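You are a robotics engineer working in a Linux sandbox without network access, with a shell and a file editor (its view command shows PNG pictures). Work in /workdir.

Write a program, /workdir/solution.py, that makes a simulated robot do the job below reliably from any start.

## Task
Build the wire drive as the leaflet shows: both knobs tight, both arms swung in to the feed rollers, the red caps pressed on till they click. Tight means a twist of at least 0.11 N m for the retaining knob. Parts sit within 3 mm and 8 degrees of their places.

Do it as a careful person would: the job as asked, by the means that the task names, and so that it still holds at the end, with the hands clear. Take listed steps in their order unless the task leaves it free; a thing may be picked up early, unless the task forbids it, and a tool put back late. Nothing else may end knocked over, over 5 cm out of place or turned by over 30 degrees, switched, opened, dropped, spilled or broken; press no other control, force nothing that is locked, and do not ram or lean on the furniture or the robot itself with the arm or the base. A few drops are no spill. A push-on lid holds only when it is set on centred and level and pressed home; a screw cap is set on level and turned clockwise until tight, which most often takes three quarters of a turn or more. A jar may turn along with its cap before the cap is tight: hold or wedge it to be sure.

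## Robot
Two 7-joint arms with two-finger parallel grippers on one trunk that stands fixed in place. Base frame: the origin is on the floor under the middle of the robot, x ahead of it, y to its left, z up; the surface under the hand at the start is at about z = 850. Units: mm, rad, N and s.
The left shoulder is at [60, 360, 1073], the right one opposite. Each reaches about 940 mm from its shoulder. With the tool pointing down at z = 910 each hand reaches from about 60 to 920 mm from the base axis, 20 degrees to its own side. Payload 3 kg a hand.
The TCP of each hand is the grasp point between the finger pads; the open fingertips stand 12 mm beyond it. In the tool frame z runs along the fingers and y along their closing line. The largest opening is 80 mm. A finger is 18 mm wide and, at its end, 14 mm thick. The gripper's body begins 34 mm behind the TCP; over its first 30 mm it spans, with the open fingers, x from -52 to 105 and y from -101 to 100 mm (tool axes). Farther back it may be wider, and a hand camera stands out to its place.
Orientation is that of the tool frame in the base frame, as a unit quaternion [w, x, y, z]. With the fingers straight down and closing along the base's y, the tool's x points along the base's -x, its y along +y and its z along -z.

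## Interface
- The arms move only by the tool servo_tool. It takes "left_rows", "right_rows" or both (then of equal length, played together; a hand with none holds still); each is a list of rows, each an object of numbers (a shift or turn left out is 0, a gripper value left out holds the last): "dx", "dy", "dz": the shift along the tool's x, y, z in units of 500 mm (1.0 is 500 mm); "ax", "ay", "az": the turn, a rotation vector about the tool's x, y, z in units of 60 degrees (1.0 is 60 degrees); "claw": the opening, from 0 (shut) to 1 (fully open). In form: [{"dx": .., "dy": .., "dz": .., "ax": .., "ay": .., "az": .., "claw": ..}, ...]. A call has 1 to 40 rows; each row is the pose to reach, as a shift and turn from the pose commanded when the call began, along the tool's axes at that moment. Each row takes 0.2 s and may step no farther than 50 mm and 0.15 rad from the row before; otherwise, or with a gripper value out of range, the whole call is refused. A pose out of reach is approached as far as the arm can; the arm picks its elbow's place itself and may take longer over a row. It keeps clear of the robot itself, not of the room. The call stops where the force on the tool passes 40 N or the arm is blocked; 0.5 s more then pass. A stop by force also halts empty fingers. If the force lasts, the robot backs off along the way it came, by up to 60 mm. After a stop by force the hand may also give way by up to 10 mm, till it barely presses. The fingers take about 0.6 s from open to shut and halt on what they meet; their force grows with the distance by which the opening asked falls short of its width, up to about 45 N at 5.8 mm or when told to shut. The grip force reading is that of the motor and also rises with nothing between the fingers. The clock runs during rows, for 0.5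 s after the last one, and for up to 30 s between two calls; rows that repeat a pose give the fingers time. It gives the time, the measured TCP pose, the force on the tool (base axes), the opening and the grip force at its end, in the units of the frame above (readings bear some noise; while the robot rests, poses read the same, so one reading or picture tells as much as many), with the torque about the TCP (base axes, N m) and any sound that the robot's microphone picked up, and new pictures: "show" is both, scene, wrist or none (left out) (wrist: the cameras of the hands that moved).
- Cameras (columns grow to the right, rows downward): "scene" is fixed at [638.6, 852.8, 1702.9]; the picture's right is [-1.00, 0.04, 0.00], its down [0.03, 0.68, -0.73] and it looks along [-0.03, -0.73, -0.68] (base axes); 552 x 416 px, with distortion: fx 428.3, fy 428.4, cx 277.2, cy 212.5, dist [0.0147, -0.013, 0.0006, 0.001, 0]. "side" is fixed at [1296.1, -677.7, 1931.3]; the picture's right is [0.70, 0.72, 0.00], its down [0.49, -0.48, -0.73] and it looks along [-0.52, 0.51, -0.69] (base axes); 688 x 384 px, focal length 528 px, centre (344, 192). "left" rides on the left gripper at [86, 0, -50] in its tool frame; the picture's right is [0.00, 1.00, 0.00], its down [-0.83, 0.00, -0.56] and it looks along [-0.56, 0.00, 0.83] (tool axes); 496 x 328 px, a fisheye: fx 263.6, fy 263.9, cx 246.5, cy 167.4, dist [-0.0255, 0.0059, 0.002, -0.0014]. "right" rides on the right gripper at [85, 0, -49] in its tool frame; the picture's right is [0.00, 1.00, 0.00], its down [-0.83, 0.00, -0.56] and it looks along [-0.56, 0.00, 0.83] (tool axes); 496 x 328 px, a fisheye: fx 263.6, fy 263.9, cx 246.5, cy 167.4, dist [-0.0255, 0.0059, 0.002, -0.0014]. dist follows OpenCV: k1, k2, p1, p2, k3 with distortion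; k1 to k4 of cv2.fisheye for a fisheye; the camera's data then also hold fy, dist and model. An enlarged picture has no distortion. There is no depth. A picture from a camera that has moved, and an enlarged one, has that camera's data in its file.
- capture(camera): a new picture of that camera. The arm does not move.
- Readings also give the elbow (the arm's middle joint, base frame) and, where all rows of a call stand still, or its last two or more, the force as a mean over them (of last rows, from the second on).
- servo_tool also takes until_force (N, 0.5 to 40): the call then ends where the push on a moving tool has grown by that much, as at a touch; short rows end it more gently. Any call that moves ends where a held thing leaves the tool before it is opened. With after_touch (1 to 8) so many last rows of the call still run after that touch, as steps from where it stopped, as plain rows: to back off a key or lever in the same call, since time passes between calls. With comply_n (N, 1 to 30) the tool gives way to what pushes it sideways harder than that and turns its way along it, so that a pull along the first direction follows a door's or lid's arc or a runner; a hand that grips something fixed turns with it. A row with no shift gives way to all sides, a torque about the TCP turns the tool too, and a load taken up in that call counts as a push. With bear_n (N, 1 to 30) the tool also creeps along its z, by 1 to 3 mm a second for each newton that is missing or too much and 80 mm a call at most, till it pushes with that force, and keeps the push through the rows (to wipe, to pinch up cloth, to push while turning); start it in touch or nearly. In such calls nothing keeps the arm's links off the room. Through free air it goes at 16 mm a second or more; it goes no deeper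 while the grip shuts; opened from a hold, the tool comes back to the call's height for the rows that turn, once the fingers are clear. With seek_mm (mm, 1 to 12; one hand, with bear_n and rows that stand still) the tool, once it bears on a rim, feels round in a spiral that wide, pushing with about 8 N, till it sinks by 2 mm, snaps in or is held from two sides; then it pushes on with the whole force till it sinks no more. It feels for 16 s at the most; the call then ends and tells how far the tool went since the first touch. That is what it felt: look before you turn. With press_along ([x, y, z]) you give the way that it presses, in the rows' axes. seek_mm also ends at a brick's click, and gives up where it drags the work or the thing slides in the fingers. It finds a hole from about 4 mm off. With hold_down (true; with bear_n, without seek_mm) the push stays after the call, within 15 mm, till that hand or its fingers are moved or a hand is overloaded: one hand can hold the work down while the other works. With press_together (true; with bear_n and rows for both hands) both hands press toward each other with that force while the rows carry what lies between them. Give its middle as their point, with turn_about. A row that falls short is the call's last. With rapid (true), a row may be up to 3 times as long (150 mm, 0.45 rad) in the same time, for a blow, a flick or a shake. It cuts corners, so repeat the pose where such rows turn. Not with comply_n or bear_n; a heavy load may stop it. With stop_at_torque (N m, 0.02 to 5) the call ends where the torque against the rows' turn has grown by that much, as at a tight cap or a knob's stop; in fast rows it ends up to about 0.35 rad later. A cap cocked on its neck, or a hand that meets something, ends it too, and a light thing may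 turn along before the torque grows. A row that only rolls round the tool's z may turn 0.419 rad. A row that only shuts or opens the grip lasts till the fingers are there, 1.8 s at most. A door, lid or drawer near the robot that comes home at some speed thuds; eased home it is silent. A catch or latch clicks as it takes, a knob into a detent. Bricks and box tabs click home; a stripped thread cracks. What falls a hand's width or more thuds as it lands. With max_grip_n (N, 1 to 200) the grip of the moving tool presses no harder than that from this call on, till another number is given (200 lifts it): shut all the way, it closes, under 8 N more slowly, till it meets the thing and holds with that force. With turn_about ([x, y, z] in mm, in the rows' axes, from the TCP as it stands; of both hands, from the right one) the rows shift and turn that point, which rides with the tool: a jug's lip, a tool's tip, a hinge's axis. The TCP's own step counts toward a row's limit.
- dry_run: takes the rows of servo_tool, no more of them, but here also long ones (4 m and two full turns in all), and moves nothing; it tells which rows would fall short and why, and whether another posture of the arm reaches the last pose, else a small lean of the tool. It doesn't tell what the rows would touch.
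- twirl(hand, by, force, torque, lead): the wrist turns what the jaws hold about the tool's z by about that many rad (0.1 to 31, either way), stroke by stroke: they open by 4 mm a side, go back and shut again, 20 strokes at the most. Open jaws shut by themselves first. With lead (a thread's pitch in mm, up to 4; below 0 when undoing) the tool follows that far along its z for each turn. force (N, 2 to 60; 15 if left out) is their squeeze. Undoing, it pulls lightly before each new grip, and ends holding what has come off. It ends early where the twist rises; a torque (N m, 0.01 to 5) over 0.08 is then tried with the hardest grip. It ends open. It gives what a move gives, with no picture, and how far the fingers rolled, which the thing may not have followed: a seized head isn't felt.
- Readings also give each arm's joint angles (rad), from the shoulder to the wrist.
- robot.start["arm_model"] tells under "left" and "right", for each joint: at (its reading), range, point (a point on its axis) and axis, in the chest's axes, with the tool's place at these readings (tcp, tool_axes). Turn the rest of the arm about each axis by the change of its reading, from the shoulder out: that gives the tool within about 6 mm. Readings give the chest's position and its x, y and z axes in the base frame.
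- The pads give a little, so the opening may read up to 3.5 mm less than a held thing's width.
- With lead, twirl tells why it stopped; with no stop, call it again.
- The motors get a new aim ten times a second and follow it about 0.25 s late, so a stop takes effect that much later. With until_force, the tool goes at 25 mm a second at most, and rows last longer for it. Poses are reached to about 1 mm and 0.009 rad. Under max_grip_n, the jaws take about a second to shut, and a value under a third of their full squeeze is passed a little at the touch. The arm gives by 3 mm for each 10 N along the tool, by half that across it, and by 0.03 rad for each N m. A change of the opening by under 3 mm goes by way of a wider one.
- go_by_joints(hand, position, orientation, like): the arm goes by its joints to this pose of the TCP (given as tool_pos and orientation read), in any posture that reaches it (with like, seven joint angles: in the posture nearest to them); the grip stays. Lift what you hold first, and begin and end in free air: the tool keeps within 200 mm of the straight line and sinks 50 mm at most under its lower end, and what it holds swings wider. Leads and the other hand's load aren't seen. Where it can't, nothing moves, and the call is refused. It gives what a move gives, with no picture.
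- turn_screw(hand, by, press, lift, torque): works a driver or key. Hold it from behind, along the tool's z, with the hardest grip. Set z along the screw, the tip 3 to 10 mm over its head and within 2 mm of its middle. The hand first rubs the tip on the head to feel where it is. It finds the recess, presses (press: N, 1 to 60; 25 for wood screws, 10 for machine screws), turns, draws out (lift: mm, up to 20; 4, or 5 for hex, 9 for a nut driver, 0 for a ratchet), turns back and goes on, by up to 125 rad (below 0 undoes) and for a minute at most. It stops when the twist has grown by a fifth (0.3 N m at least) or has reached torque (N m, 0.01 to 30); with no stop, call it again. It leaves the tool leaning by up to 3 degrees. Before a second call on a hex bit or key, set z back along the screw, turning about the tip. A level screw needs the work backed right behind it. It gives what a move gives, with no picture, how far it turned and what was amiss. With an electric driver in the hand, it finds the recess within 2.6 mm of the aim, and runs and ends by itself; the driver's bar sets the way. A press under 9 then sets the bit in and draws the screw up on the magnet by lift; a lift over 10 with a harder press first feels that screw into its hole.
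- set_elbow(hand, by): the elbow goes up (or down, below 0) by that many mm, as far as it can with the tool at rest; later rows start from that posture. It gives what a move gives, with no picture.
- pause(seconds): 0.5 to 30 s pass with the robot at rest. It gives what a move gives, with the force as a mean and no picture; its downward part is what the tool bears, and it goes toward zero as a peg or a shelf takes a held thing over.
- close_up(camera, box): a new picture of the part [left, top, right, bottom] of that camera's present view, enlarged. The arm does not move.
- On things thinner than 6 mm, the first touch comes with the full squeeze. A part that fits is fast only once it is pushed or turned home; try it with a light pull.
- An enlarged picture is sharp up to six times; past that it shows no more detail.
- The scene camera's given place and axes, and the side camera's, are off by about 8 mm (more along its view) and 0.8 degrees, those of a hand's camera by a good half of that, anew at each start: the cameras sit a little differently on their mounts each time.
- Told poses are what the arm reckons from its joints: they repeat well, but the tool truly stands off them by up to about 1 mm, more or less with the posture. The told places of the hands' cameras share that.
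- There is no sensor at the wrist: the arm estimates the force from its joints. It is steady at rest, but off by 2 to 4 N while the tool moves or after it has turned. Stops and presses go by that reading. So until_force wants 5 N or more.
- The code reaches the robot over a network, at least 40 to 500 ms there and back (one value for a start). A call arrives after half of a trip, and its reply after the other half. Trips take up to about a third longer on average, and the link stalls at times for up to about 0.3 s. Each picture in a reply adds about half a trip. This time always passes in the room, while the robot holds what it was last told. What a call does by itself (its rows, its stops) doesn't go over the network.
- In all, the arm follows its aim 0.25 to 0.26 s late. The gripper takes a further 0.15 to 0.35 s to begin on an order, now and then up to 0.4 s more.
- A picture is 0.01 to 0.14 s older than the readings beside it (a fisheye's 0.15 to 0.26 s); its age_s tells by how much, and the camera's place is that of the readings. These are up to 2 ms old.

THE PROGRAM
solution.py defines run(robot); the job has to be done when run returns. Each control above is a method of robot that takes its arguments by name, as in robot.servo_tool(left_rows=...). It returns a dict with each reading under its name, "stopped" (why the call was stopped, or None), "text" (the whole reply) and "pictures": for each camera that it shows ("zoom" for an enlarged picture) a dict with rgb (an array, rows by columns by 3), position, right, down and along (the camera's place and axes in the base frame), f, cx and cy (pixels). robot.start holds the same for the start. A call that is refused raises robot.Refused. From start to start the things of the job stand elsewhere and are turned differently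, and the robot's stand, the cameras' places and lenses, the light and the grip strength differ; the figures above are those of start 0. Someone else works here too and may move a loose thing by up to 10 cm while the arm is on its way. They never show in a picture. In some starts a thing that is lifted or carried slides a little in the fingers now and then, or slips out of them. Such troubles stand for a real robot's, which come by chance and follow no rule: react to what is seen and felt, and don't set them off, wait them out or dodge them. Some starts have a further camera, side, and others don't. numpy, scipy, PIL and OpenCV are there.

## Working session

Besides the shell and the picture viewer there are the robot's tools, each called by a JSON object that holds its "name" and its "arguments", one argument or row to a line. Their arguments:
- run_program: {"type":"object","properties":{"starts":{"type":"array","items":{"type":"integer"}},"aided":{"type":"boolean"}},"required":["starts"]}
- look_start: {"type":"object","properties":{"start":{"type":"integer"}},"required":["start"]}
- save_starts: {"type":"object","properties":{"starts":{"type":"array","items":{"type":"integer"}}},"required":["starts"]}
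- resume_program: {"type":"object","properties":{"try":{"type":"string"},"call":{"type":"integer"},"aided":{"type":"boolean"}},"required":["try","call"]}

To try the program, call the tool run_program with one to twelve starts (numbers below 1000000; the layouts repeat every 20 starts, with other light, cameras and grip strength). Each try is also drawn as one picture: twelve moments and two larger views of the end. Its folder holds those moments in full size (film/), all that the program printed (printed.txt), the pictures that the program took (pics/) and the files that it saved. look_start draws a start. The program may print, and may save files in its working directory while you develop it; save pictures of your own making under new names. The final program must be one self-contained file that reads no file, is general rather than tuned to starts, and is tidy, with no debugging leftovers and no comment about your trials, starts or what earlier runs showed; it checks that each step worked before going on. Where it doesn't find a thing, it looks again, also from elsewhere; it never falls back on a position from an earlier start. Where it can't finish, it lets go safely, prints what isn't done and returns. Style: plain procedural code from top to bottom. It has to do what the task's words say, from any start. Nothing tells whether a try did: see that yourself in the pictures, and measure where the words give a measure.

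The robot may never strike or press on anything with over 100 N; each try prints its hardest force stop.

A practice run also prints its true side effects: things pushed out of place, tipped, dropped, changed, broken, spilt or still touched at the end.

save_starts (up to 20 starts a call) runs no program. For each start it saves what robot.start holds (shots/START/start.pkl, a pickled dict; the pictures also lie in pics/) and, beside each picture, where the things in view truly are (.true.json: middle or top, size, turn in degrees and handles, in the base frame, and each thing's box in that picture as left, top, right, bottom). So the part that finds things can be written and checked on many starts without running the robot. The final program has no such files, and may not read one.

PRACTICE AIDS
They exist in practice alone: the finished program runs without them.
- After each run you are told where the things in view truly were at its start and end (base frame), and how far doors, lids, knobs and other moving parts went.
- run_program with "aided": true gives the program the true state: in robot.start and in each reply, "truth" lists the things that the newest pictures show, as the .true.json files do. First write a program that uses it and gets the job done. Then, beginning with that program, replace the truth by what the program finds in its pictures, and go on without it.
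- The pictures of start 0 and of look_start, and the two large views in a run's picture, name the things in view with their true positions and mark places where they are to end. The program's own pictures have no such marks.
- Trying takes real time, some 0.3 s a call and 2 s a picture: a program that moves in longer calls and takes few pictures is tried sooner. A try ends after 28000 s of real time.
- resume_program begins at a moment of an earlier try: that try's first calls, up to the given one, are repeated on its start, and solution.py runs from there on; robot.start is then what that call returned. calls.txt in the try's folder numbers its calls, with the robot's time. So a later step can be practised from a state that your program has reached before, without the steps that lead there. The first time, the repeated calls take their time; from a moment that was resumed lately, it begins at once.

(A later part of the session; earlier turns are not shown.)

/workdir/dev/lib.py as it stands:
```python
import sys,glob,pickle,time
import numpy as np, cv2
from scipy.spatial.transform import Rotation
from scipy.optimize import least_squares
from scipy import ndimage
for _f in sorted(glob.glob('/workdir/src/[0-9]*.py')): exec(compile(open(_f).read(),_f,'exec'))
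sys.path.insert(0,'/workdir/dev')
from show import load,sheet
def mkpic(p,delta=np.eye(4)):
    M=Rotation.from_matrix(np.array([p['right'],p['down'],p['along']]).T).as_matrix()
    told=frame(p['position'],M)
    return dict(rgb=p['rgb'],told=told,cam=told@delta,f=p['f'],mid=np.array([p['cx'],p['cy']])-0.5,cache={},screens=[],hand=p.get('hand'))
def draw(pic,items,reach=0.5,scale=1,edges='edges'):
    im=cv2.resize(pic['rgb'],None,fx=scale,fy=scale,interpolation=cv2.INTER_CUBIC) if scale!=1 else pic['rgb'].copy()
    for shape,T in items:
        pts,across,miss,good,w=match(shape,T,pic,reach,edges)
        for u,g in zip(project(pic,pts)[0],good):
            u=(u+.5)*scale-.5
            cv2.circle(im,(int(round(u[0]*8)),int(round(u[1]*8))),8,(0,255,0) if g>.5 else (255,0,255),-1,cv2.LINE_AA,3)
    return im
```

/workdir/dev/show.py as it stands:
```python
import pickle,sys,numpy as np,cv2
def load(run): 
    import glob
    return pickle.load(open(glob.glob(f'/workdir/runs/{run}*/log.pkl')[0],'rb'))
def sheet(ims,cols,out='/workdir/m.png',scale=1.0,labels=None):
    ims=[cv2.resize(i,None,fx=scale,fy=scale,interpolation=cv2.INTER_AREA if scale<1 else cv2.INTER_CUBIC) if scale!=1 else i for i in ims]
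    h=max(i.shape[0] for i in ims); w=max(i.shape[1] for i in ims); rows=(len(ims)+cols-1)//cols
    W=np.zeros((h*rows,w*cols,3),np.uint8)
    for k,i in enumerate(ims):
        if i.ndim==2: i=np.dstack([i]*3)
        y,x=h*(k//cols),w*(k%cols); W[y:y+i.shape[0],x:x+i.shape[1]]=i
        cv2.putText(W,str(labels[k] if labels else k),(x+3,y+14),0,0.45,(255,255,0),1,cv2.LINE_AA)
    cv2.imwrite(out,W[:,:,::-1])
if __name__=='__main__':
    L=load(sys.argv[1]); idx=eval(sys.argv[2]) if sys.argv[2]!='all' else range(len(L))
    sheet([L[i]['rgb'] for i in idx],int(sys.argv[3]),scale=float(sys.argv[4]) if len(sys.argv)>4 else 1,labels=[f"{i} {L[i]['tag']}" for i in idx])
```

```bash
cd /workdir && ls runs | tail -13 && wc -l src/*
cd dev && python - <<'E'
from lib import *
L=load('013_start51')[:-1]
sheet([p['rgb'] for p in L if p['tag'] in('A','wide')],7,scale=0.56)
E
```

```text
012_start0
013_start41
013_start42
013_start43
013_start44
013_start45
013_start46
013_start47
013_start48
013_start51
013_start52
013_start53
013_start58
   14 src/00_head.py
   78 src/10_math.py
  118 src/20_shapes.py
  122 src/30_things.py
  135 src/40_fit.py
   58 src/45_scan.py
  186 src/50_robot.py
   89 src/55_room.py
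   83 src/60_calibrate.py
   43 src/70_grasp.py
  926 total
```

View /workdir/m.png

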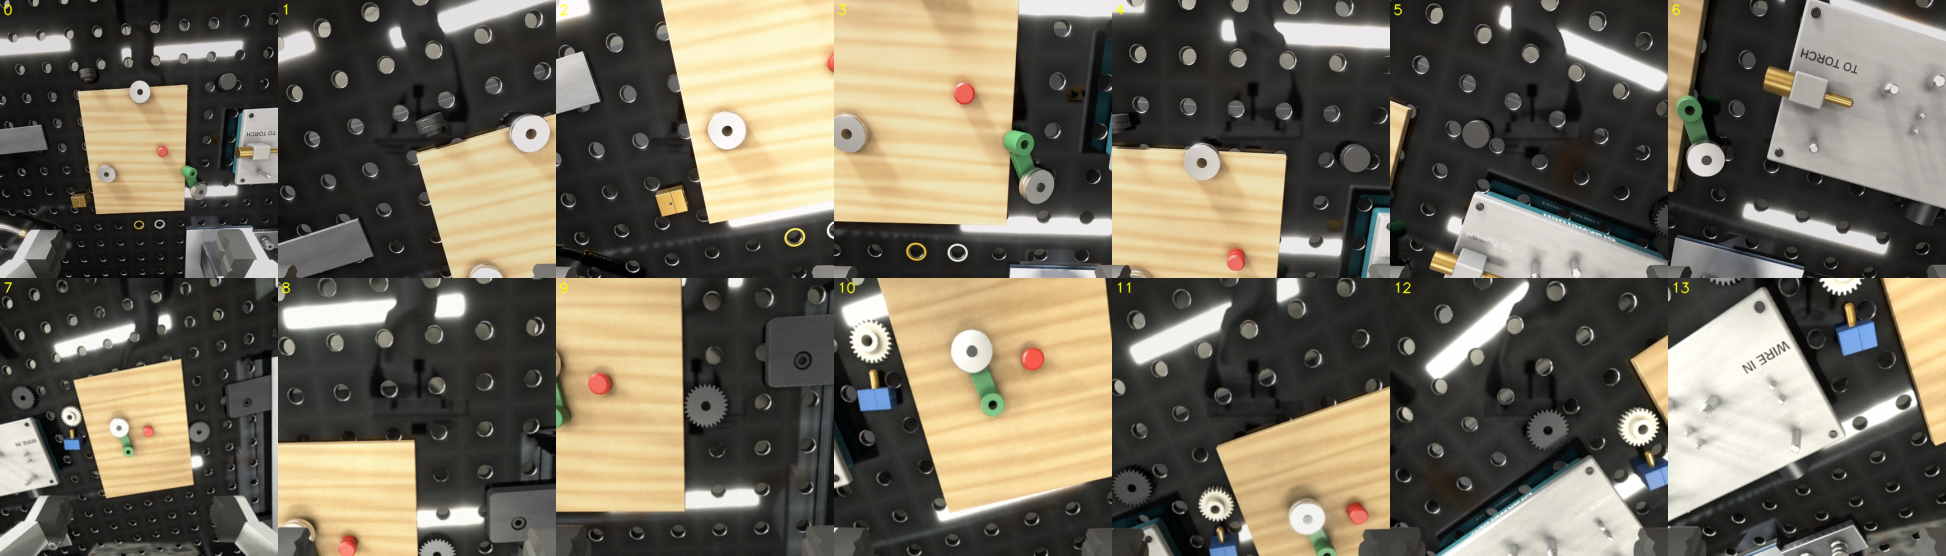

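```bash
cd /workdir && ls -la . src dev runs | head -120 && wc -l src/*
```

```text
.:
total 6076
drwxr-xr-x  8 agent agent    4096 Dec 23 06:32 .
drwxr-xr-x 22 root  root     4096 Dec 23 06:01 ..
drwxr-xr-x  2 agent agent    4096 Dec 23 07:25 dev
-rw-r--r--  1 agent agent 1575203 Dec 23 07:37 m.png
-rw-r--r--  1 agent agent  840898 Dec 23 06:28 m1.png
-rw-r--r--  1 agent agent 3715702 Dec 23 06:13 m2.png
drwxr-xr-x  2 agent agent    4096 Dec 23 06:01 pics
drwxr-xr-x 30 agent agent    4096 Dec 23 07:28 runs
drwxr-xr-x 22 agent agent    4096 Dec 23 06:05 shots
-rw-r--r--  1 agent agent   44994 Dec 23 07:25 solution.py
drwxr-xr-x  2 agent agent    4096 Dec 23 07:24 src
drwxr-xr-x  3 agent agent    4096 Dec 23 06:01 start0

dev:
total 104
drwxr-xr-x 2 agent agent 4096 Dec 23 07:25 .
drwxr-xr-x 8 agent agent 4096 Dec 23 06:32 ..
-rw-r--r-- 1 agent agent 1482 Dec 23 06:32 a.py
-rw-r--r-- 1 agent agent 1414 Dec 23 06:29 b.py
-rw-r--r-- 1 agent agent  753 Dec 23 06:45 build.py
-rw-r--r-- 1 agent agent 1914 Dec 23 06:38 c.py
-rw-r--r-- 1 agent agent  555 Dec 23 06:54 d.py
-rw-r--r-- 1 agent agent  629 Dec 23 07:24 e.py
-rw-r--r-- 1 agent agent 1694 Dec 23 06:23 geo.py
-rw-r--r-- 1 agent agent 1428 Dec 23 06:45 hooks.py
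-rw-r--r-- 1 agent agent 1083 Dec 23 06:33 lib.py
-rw-r--r-- 1 agent agent 2410 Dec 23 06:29 mk.py
-rw-r--r-- 1 agent agent  791 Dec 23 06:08 mont.py
-rw-r--r-- 1 agent agent 1028 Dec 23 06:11 show.py
-rw-r--r-- 1 agent agent 1070 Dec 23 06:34 t_calib.py
-rw-r--r-- 1 agent agent 1144 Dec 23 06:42 t_phys.py
-rw-r--r-- 1 agent agent 4215 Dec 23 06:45 t_phys2.py
-rw-r--r-- 1 agent agent 4615 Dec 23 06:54 t_phys3.py
-rw-r--r-- 1 agent agent 3823 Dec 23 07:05 t_phys4.py
-rw-r--r-- 1 agent agent 5309 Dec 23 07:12 t_phys5.py
-rw-r--r-- 1 agent agent  786 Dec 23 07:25 t_survey.py
-rw-r--r-- 1 agent agent  735 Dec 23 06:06 truth_all.py
-rw-r--r-- 1 agent agent 3043 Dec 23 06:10 x_base.py

runs:
total 120
drwxr-xr-x 30 agent agent 4096 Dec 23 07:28 .
drwxr-xr-x  8 agent agent 4096 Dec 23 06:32 ..
drwxr-xr-x  4 agent agent 4096 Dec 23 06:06 002_start0
drwxr-xr-x  4 agent agent 4096 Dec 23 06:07 003_start0
drwxr-xr-x  4 agent agent 4096 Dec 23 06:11 004_start0
drwxr-xr-x  4 agent agent 4096 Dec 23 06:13 005_start0
drwxr-xr-x  4 agent agent 4096 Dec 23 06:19 006_start21
drwxr-xr-x  4 agent agent 4096 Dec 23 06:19 006_start26
drwxr-xr-x  4 agent agent 4096 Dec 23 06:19 006_start31
drwxr-xr-x  4 agent agent 4096 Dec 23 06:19 006_start32
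drwxr-xr-x  4 agent agent 4096 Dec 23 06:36 007_start26
drwxr-xr-x  4 agent agent 4096 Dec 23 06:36 007_start32
drwxr-xr-x  4 agent agent 4096 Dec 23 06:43 008_start0
drwxr-xr-x  4 agent agent 4096 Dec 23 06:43 008_start17
drwxr-xr-x  4 agent agent 4096 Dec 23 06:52 009_start0
drwxr-xr-x  4 agent agent 4096 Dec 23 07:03 010_start0
drwxr-xr-x  4 agent agent 4096 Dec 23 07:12 011_start0
drwxr-xr-x  4 agent agent 4096 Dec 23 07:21 012_start0
drwxr-xr-x  4 agent agent 4096 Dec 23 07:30 013_start41
drwxr-xr-x  4 agent agent 4096 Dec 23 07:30 013_start42
drwxr-xr-x  4 agent agent 4096 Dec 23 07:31 013_start43
drwxr-xr-x  4 agent agent 4096 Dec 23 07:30 013_start44
drwxr-xr-x  4 agent agent 4096 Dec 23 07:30 013_start45
drwxr-xr-x  4 agent agent 4096 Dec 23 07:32 013_start46
drwxr-xr-x  4 agent agent 4096 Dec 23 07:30 013_start47
drwxr-xr-x  4 agent agent 4096 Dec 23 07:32 013_start48
drwxr-xr-x  4 agent agent 4096 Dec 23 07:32 013_start51
drwxr-xr-x  4 agent agent 4096 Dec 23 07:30 013_start52
drwxr-xr-x  4 agent agent 4096 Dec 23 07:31 013_start53
drwxr-xr-x  4 agent agent 4096 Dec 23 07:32 013_start58

src:
total 68
drwxr-xr-x 2 agent agent 4096 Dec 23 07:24 .
drwxr-xr-x 8 agent agent 4096 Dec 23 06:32 ..
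-rw-r--r-- 1 agent agent  433 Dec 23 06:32 00_head.py
-rw-r--r-- 1 agent agent 1708 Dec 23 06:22 10_math.py
-rw-r--r-- 1 agent agent 5231 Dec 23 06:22 20_shapes.py
-rw-r--r-- 1 agent agent 6754 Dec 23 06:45 30_things.py
-rw-r--r-- 1 agent agent 7082 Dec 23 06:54 40_fit.py
-rw-r--r-- 1 agent agent 3809 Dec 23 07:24 45_scan.py
-rw-r--r-- 1 agent agent 7878 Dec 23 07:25 50_robot.py
-rw-r--r-- 1 agent agent 3765 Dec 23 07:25 55_room.py
-rw-r--r-- 1 agent agent 4449 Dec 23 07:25 60_calibrate.py
-rw-r--r-- 1 agent agent 1671 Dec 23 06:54 70_grasp.py
   14 src/00_head.py
   78 src/10_math.py
  118 src/20_shapes.py
  122 src/30_things.py
  135 src/40_fit.py
   58 src/45_scan.py
  186 src/50_robot.py
   89 src/55_room.py
   83 src/60_calibrate.py
   43 src/70_grasp.py
  926 total
```

```bash
cd /workdir && cat src/00_head* src/10_math* src/20_shapes* src/30_things*
```

```text
"""Builds the wire drive of the leaflet.

The hand cameras are calibrated on the housing. Each part is then found by its edges, picked up, turned the right
way up if need be, measured in the fingers, put on its pins and checked. Lengths are in mm, angles in degrees.
"""
import itertools

import cv2
import numpy as np
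from scipy import ndimage
from scipy.optimize import least_squares
from scipy.spatial.transform import Rotation


# ---------------------------------------------------------------- poses

def rot(vector):
    return cv2.Rodrigues(np.asarray(vector, float))[0]


def rotvec(matrix):
    return Rotation.from_matrix(matrix).as_rotvec()


def rx(degrees):
    return rot([np.radians(degrees), 0, 0])


def ry(degrees):
    return rot([0, np.radians(degrees), 0])


def rz(degrees):
    return rot([0, 0, np.radians(degrees)])


def unit(v):
    v = np.asarray(v, float)
    return v / np.maximum(np.linalg.norm(v, axis=-1, keepdims=True), 1e-9)


def norm(v):
    return float(np.linalg.norm(v))


def frame(place=(0, 0, 0), axes=None):
    """A pose as a 4 x 4 matrix."""
    T = np.eye(4)
    T[:3, 3] = place
    if axes is not None:
        T[:3, :3] = axes
    return T


def inv(T):
    return frame(-T[:3, :3].T @ T[:3, 3], T[:3, :3].T)


def apply(T, points):
    return np.asarray(points, float) @ T[:3, :3].T + T[:3, 3]


def shifted(T, by):
    return frame(by) @ T


def turned(T, axes, about=None):
    """The pose T turned by a rotation of the outer frame about a point (its own origin if none)."""
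    about = T[:3, 3] if about is None else np.asarray(about, float)
    return frame(about - axes @ about, axes) @ T


def angle(a, b):
    return float(np.degrees(np.arccos(np.clip(unit(a) @ unit(b), -1, 1))))


def heading(v):
    return float(np.degrees(np.arctan2(v[1], v[0])))


def wrap(degrees, period=360.0):
    return (degrees + period / 2) % period - period / 2


def swing(a, b):
    """The least rotation that takes direction a to direction b."""
    axis = np.cross(a, b)
    if norm(axis) < 1e-9:
        axis = np.cross(a, [0.6, 0.8, 0.01])
    return rot(unit(axis) * np.radians(angle(a, b)))


# ---------------------------------------------------------------- shapes
# A shape is a list of solids (for hiding and for clearance) and a table of edge samples with the columns
# point, tangent, the normals of the two faces that meet there, length, and 1 if it shows only in outline.

def edge_rows(a, b, n1, n2, step, smooth=0.0):
    a, b = np.asarray(a, float), np.asarray(b, float)
    n = max(1, round(norm(b - a) / step))
    return [np.r_[a + (b - a) * (i + 0.5) / n, unit(b - a), n1, n2, norm(b - a) / n, smooth] for i in range(n)]


def placed(rows, T):
    rows = np.array(rows)
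    rows[:, :3] = apply(T, rows[:, :3])
    for i in (3, 6, 9):
        rows[:, i:i + 3] = rows[:, i:i + 3] @ T[:3, :3].T
    return rows


def lathe(profile, T=np.eye(4), step=1.5, hidden=()):
    """Edges of a body of revolution; its (radius, z) profile runs outward below and inward on top."""
    profile = np.array(profile, float)
    way = unit(np.diff(profile, axis=0))
    normals = np.c_[way[:, 1], -way[:, 0]]
    rows = []
    for i in range(1, len(profile) - 1):
        r, z = profile[i]
        n = max(12, round(2 * np.pi * r / step))
        for a in np.arange(n) * 2 * np.pi / n if i not in hidden else []:
            c, s = np.cos(a), np.sin(a)
            faces = [(q * c, q * s, w) for q, w in normals[i - 1:i + 1]]
            rows.append(np.r_[r * c, r * s, z, -s, c, 0, faces[0], faces[1], 2 * np.pi * r / n, 0])
    for (r0, z0), (r1, z1), (q, w) in zip(profile, profile[1:], normals):
        if q > 0.5 and z1 - z0 > 1.9:
            for a in np.arange(48) * np.pi / 24:
                c, s = np.cos(a), np.sin(a)
                faces = [(q * np.cos(a + d), q * np.sin(a + d), w) for d in (-np.pi / 48, np.pi / 48)]
                rows += edge_rows([r0 * c, r0 * s, z0], [r1 * c, r1 * s, z1], *faces, 1.5 * step, 1.0)
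    return placed(rows, T)


def prism(outline, z0, z1, step=1.5, posts=None):
    """Edges of an upright prism on an anticlockwise outline; posts picks the corners with upright edges."""
    outline = np.array(outline, float)
    way = unit(np.roll(outline, -1, 0) - outline)
    normals = np.c_[way[:, 1], -way[:, 0], np.zeros(len(way))]
    rows = []
    for i, (a, b) in enumerate(zip(outline, np.roll(outline, -1, 0))):
        rows += edge_rows([*a, z1], [*b, z1], normals[i], [0, 0, 1], step)
        rows += edge_rows([*a, z0], [*b, z0], normals[i], [0, 0, -1], step)
        if posts is None or posts(i):
            rows += edge_rows([*a, z0], [*a, z1], normals[i - 1], normals[i], step if posts is None else 3 * step)
    return np.array(rows)


def block(lo, hi, step=1.5):
    return prism([(lo[0], lo[1]), (hi[0], lo[1]), (hi[0], hi[1]), (lo[0], hi[1])], lo[2], hi[2], step)


def seam(x, y, z):
    """A level line round a block of these half widths."""
    corners = [(-x, -y, z), (x, -y, z), (x, y, z), (-x, y, z)]
    normals = [(0, -1, 0), (1, 0, 0), (0, 1, 0), (-1, 0, 0)]
    return np.array([r for i, n in enumerate(normals) for r in edge_rows(corners[i], corners[(i + 1) % 4], n, n, 1.5)])


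def ring(radius, centre, normal):
    """A circle on a face: the mouth of a hole or a mark."""
    rows = lathe([(radius + 1, 0), (radius, 0), (radius - 1, 0)], frame(centre, swing([0, 0, 1], normal)), 1.2)
    return rows


def teeth(count, root, tip, z0, z1, root_half, tip_half):
    outline = []
    for k in range(count):
        for r, y in ((root, -root_half), (tip, -tip_half), (tip, tip_half), (root, root_half)):
            outline.append((rz(360 * k / count) @ [r, y, 0])[:2])
    return prism(outline, z0, z1, 2.0, lambda i: i % 4 in (1, 2))


def cylinder(radius, z0, z1, T=np.eye(4)):
    return True, inv(T @ frame([0, 0, (z0 + z1) / 2])), np.array([radius, radius, (z1 - z0) / 2])


def box(lo, hi, T=np.eye(4)):
    return False, inv(T @ frame(np.add(lo, hi) / 2)), np.subtract(hi, lo) / 2.0


def moved(solids, T):
    back = inv(T)
    return [(is_round, into @ back, half) for is_round, into, half in solids]


def distance(solids, points):
    """Distance of each point from the nearest solid, below 0 inside it."""
    best = np.full(len(points), 1e3)
    for is_round, into, half in solids:
        p = np.abs(apply(into, points))
        d = np.c_[np.hypot(p[:, 0], p[:, 1]) - half[0], p[:, 2] - half[2]] if is_round else p - half
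        best = np.minimum(best, np.linalg.norm(np.maximum(d, 0), axis=1) + np.minimum(d.max(1), 0))
    return best


def hidden_by(solids, points, eye, shrink):
    """Which points have a solid, made smaller by shrink, between them and the eye."""
    hidden = np.zeros(len(points), bool)
    for is_round, into, half in solids:
        p, half = apply(into, points), half - shrink
        d = apply(into, eye) - p
        d[np.abs(d) < 1e-9] = 1e-9
        near, far = -p / d - half / np.abs(d), -p / d + half / np.abs(d)
        if is_round:
            a, b = d[:, 0] ** 2 + d[:, 1] ** 2, p[:, 0] * d[:, 0] + p[:, 1] * d[:, 1]
            reach = np.sqrt(np.maximum(b * b - a * (p[:, 0] ** 2 + p[:, 1] ** 2 - half[0] ** 2), 0))
            near[:, :2], far[:, :2] = ((-b - reach) / a)[:, None], ((-b + reach) / a)[:, None]
        hidden |= np.maximum(near.max(1), 0) < np.minimum(far.min(1), 1)
    return hidden


# ---------------------------------------------------------------- the things of the job
# A part's frame has its origin in the middle of its foot, z up. The housing's has it in the middle of the plate's top.

def make_shape(edges, solids, rough=None, **more):
    edges = np.vstack(edges)
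    return dict(edges=edges, rough=edges if rough is None else np.vstack(rough), solids=solids, **more)


def hold(width, z0, z1, aim, broad=0.0, T=np.eye(4)):
    """A place for the pads: they close along y of T, that far apart, on a patch from z0 to z1, aimed at a height."""
    return dict(T=T, width=width, aim=aim, patch=np.array([[x, 0, z] for x in np.linspace(-broad, broad, 9 if broad else 1)
                                                           for z in np.arange(z0, z1 + 0.1, 0.5)]))


def stud(x, y, radius, height, bevel):
    return lathe([(radius + 1, 0), (radius, 0), (radius, height - bevel), (radius - bevel, height), (0, height)],
                 frame([x, y, 0]), 1.0, hidden=(1,))


def drum(radius, z0, z1, T=np.eye(4)):
    return lathe([(0, z0), (radius, z0), (radius, z1), (0, z1)], T, 2.0)


def make_housing():
    edges = [block([-69.5, -119.5, -7.3], [69.5, 119.5, -0.7], 12.0), block([-11.8, -111.8, 0], [11.8, -86.2, 26.8], 6.0)]
    rough = [block([-70, -120, -8], [70, 120, 0], 6.0), block([-12, -112, 0], [12, -86, 27], 4.0)]
    solids = [box([-70, -120, -8], [70, 120, 0]), box([-62, -112, -50], [62, 112, -8]), box([-12, -112, 0], [12, -86, 27]),
              cylinder(17, 60, 96, frame([0, 50, -28], ry(90)))]
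    for x, y in itertools.product((-60, 60), (-110, 110)):
        edges.append(lathe([(5, 0), (4.2, 0), (4.2, 0.5), (0, 0.5)], frame([x, y, 0]), 0.8))
        rough.append(ring(4.2, [x, y, 0], [0, 0, 1]))
    for pin in [(-35.9, 0, 5, 18, 1.2), (42, 82, 4, 31, 1.2), (42, -82, 4, 31, 1.2),
                *((x, y, 2.5, 12, 0.9) for x in (-7, 7) for y in (0, 88))]:
        edges.append(stud(*pin))
        solids.append(cylinder(pin[2], 0, pin[3], frame([pin[0], pin[1], 0])))
    for y in (-36, 36):
        T = frame([-19, y, 0])
        edges.append(lathe([(6, 0), (5, 0), (5, 20.6), (4, 21.6), (3.95, 29.5), (3, 30.5), (0, 30.5)], T, 1.0, hidden=(1,)))
        solids += [cylinder(5, 0, 21, T), cylinder(4, 21, 30.5, T)]
    wire = frame([0, 0, 16], rx(-90))
    edges += [lathe([(0, -86), (4, -86), (4, -63), (2, -61), (0, -61)], wire, hidden=(1,)),
              lathe([(0, -134), (10, -134), (10, -112), (0, -112)], wire, hidden=(1, 2))]
    rough += edges[-2:]
    solids += [cylinder(4, -86, -61, wire), cylinder(10, -134, -112, wire)]
    return make_shape(edges, solids, rough)


def make_guide(x, tube):
    edges = [block([-x + 0.15, -12.85, 0.1], [x - 0.15, 12.85, 29.9]), seam(x, 13, 12.9), ring(1.6, [-x, 0, 16], [-1, 0, 0]),
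             *(ring(2.9, [0, y, 0], [0, 0, -1]) for y in (-7, 7))]
    solids = [box([-x, -13, 0], [x, 13, 30])]
    holds = [hold(26, 0, 30, 19, x)]
    if tube:
        holds.append(hold(38, 11, 21, 16, 4, frame([9, 0, 0], rz(90))))
        wire = frame([0, 0, 16], ry(90))
        edges.append(lathe([(5, x), (4, x), (4, 26), (2, 28), (0, 28)], wire))
        solids.append(cylinder(4, x, 27, wire))
    else:
        holds.append(hold(16, 0, 30, 19, 13, frame(axes=rz(90))))
        edges.append(ring(1.6, [x, 0, 16], [1, 0, 0]))
    return make_shape(edges, solids, holds=holds, tips=14, height=30, period=360 if tube else 180, colour='blue' if tube else 'brass')


def make_pinion():
    rest = [lathe([(11, 10), (10, 10), (10, 19.4), (9.4, 20), (5.85, 20), (5.25, 19.4), (5.25, 10)]),
            ring(5.25, [0, 0, 0], [0, 0, -1])]
    return make_shape([teeth(25, 17.25, 20.2, 0, 10, 1.36, 0.64)] + rest, [cylinder(18.4, 0, 10), cylinder(10, 10, 20)],
                      [drum(19, 0, 10)] + rest, holds=[hold(20, 10, 20, 15), hold(37, 0, 10, 5)], tips=11.2,
                      height=20, period=360 / 25, radius=20.2, colour='pale')


def make_gear():
    rest = [ring(5.23, [0, 0, 10], [0, 0, 1]), ring(5.23, [0, 0, 0], [0, 0, -1])]
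    return make_shape([teeth(28, 19.35, 22.2, 0, 10, 1.35, 0.63)] + rest, [cylinder(20.5, 0, 10)],
                      [drum(21, 0, 10)] + rest, holds=[hold(41, 0, 10, 5)], tips=1.8,
                      height=10, period=360 / 28, radius=22.2, two_faced=True, colour='grey')


def wheel(z, T=np.eye(4)):
    return lathe([(0, z), (17.9, z), (18.5, z + 0.6), (18.5, z + 5), (17.5, z + 6), (18.5, z + 7), (18.5, z + 11.4),
                  (17.9, z + 12), (0, z + 12)], T, hidden=(4,))


def make_roller():
    rest = [ring(5.25, [0, 0, 12], [0, 0, 1]), ring(5.25, [0, 0, 0], [0, 0, -1])]
    return make_shape([wheel(0)] + rest, [cylinder(18.4, 0, 12)], [drum(18.4, 0.2, 11.8)] + rest,
                      holds=[hold(37, 0, 12, 6)], tips=2.2, height=12, period=0, radius=18.5, two_faced=True, colour='grey')


def make_knob():
    edges = lathe([(4.35, 8), (4.35, 0.6), (4.95, 0), (8.4, 0), (9, 0.6), (9, 5), (13.5, 5), (14, 5.5), (14, 10.5), (13.5, 11),
                   (14, 11.5), (14, 17.5), (13.5, 18), (0, 18)], step=1.2, hidden=(9,))
    rough = lathe([(4.6, 8), (4.6, 0), (8.8, 0), (8.8, 5), (13.9, 5), (13.9, 11), (13.9, 18), (0, 18)])
    return make_shape([edges], [cylinder(8.9, 0, 5), cylinder(13.9, 5, 18)], [rough], holds=[hold(28, 5, 18, 11.5)],
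                      tips=9.5, height=18, period=0, radius=14, colour='grey')


def make_arm():
    end = frame([ARM_LENGTH, 0, 0])
    rest = [lathe([(4.25, 8), (4.25, 0), (10.9, 0), (10.9, 22), (4.25, 22), (4.25, 8)]), block([0, -8.9, 0.1], [ARM_LENGTH, 8.9, 8.4]),
            lathe([(6, 22), (5, 22), (5, 23.4), (0, 23.4)], end)]
    solids = [cylinder(11, 0, 22), box([0, -9, 0], [ARM_LENGTH, 9, 8.5]), cylinder(18.4, 10, 22, end), cylinder(9, 0, 10, end),
              cylinder(5, 22, 23.5, end)]
    return make_shape([wheel(10, end)] + rest, solids, [drum(18.4, 10, 22, end)] + rest, holds=[hold(22, 0, 22, 12)], tips=4,
                      height=22, period=360, colour='green')


def make_cap():
    edges = lathe([(4.2, 8), (4.2, 0), (9.9, 0), (10, 8.3), (10, 14), (8, 16), (0, 16)], step=1.2)
    return make_shape([edges], [cylinder(9.9, 0, 14.4), cylinder(8.4, 14, 16)], holds=[hold(20, 0, 14, 8)], tips=3,
                      height=16, period=0, radius=10, colour='red')


ARM_LENGTH = 51.45
PLATE_HEIGHT = 50.0
BOARD_SIZE = np.array([200.0, 260.0, 16.0])
HOUSING = make_housing()
BOARD = make_shape([block([-99.5, -129.5, 0], [99.5, 129.5, 15.5], 6.0)], [box([-100, -130, 0], [100, 130, 16])])
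SHAPES = {'inlet guide': make_guide(10, True), 'middle guide': make_guide(8, False), 'pinion': make_pinion(),
          'gear': make_gear(), 'roller': make_roller(), 'knob': make_knob(), 'arm': make_arm(), 'cap': make_cap()}
```

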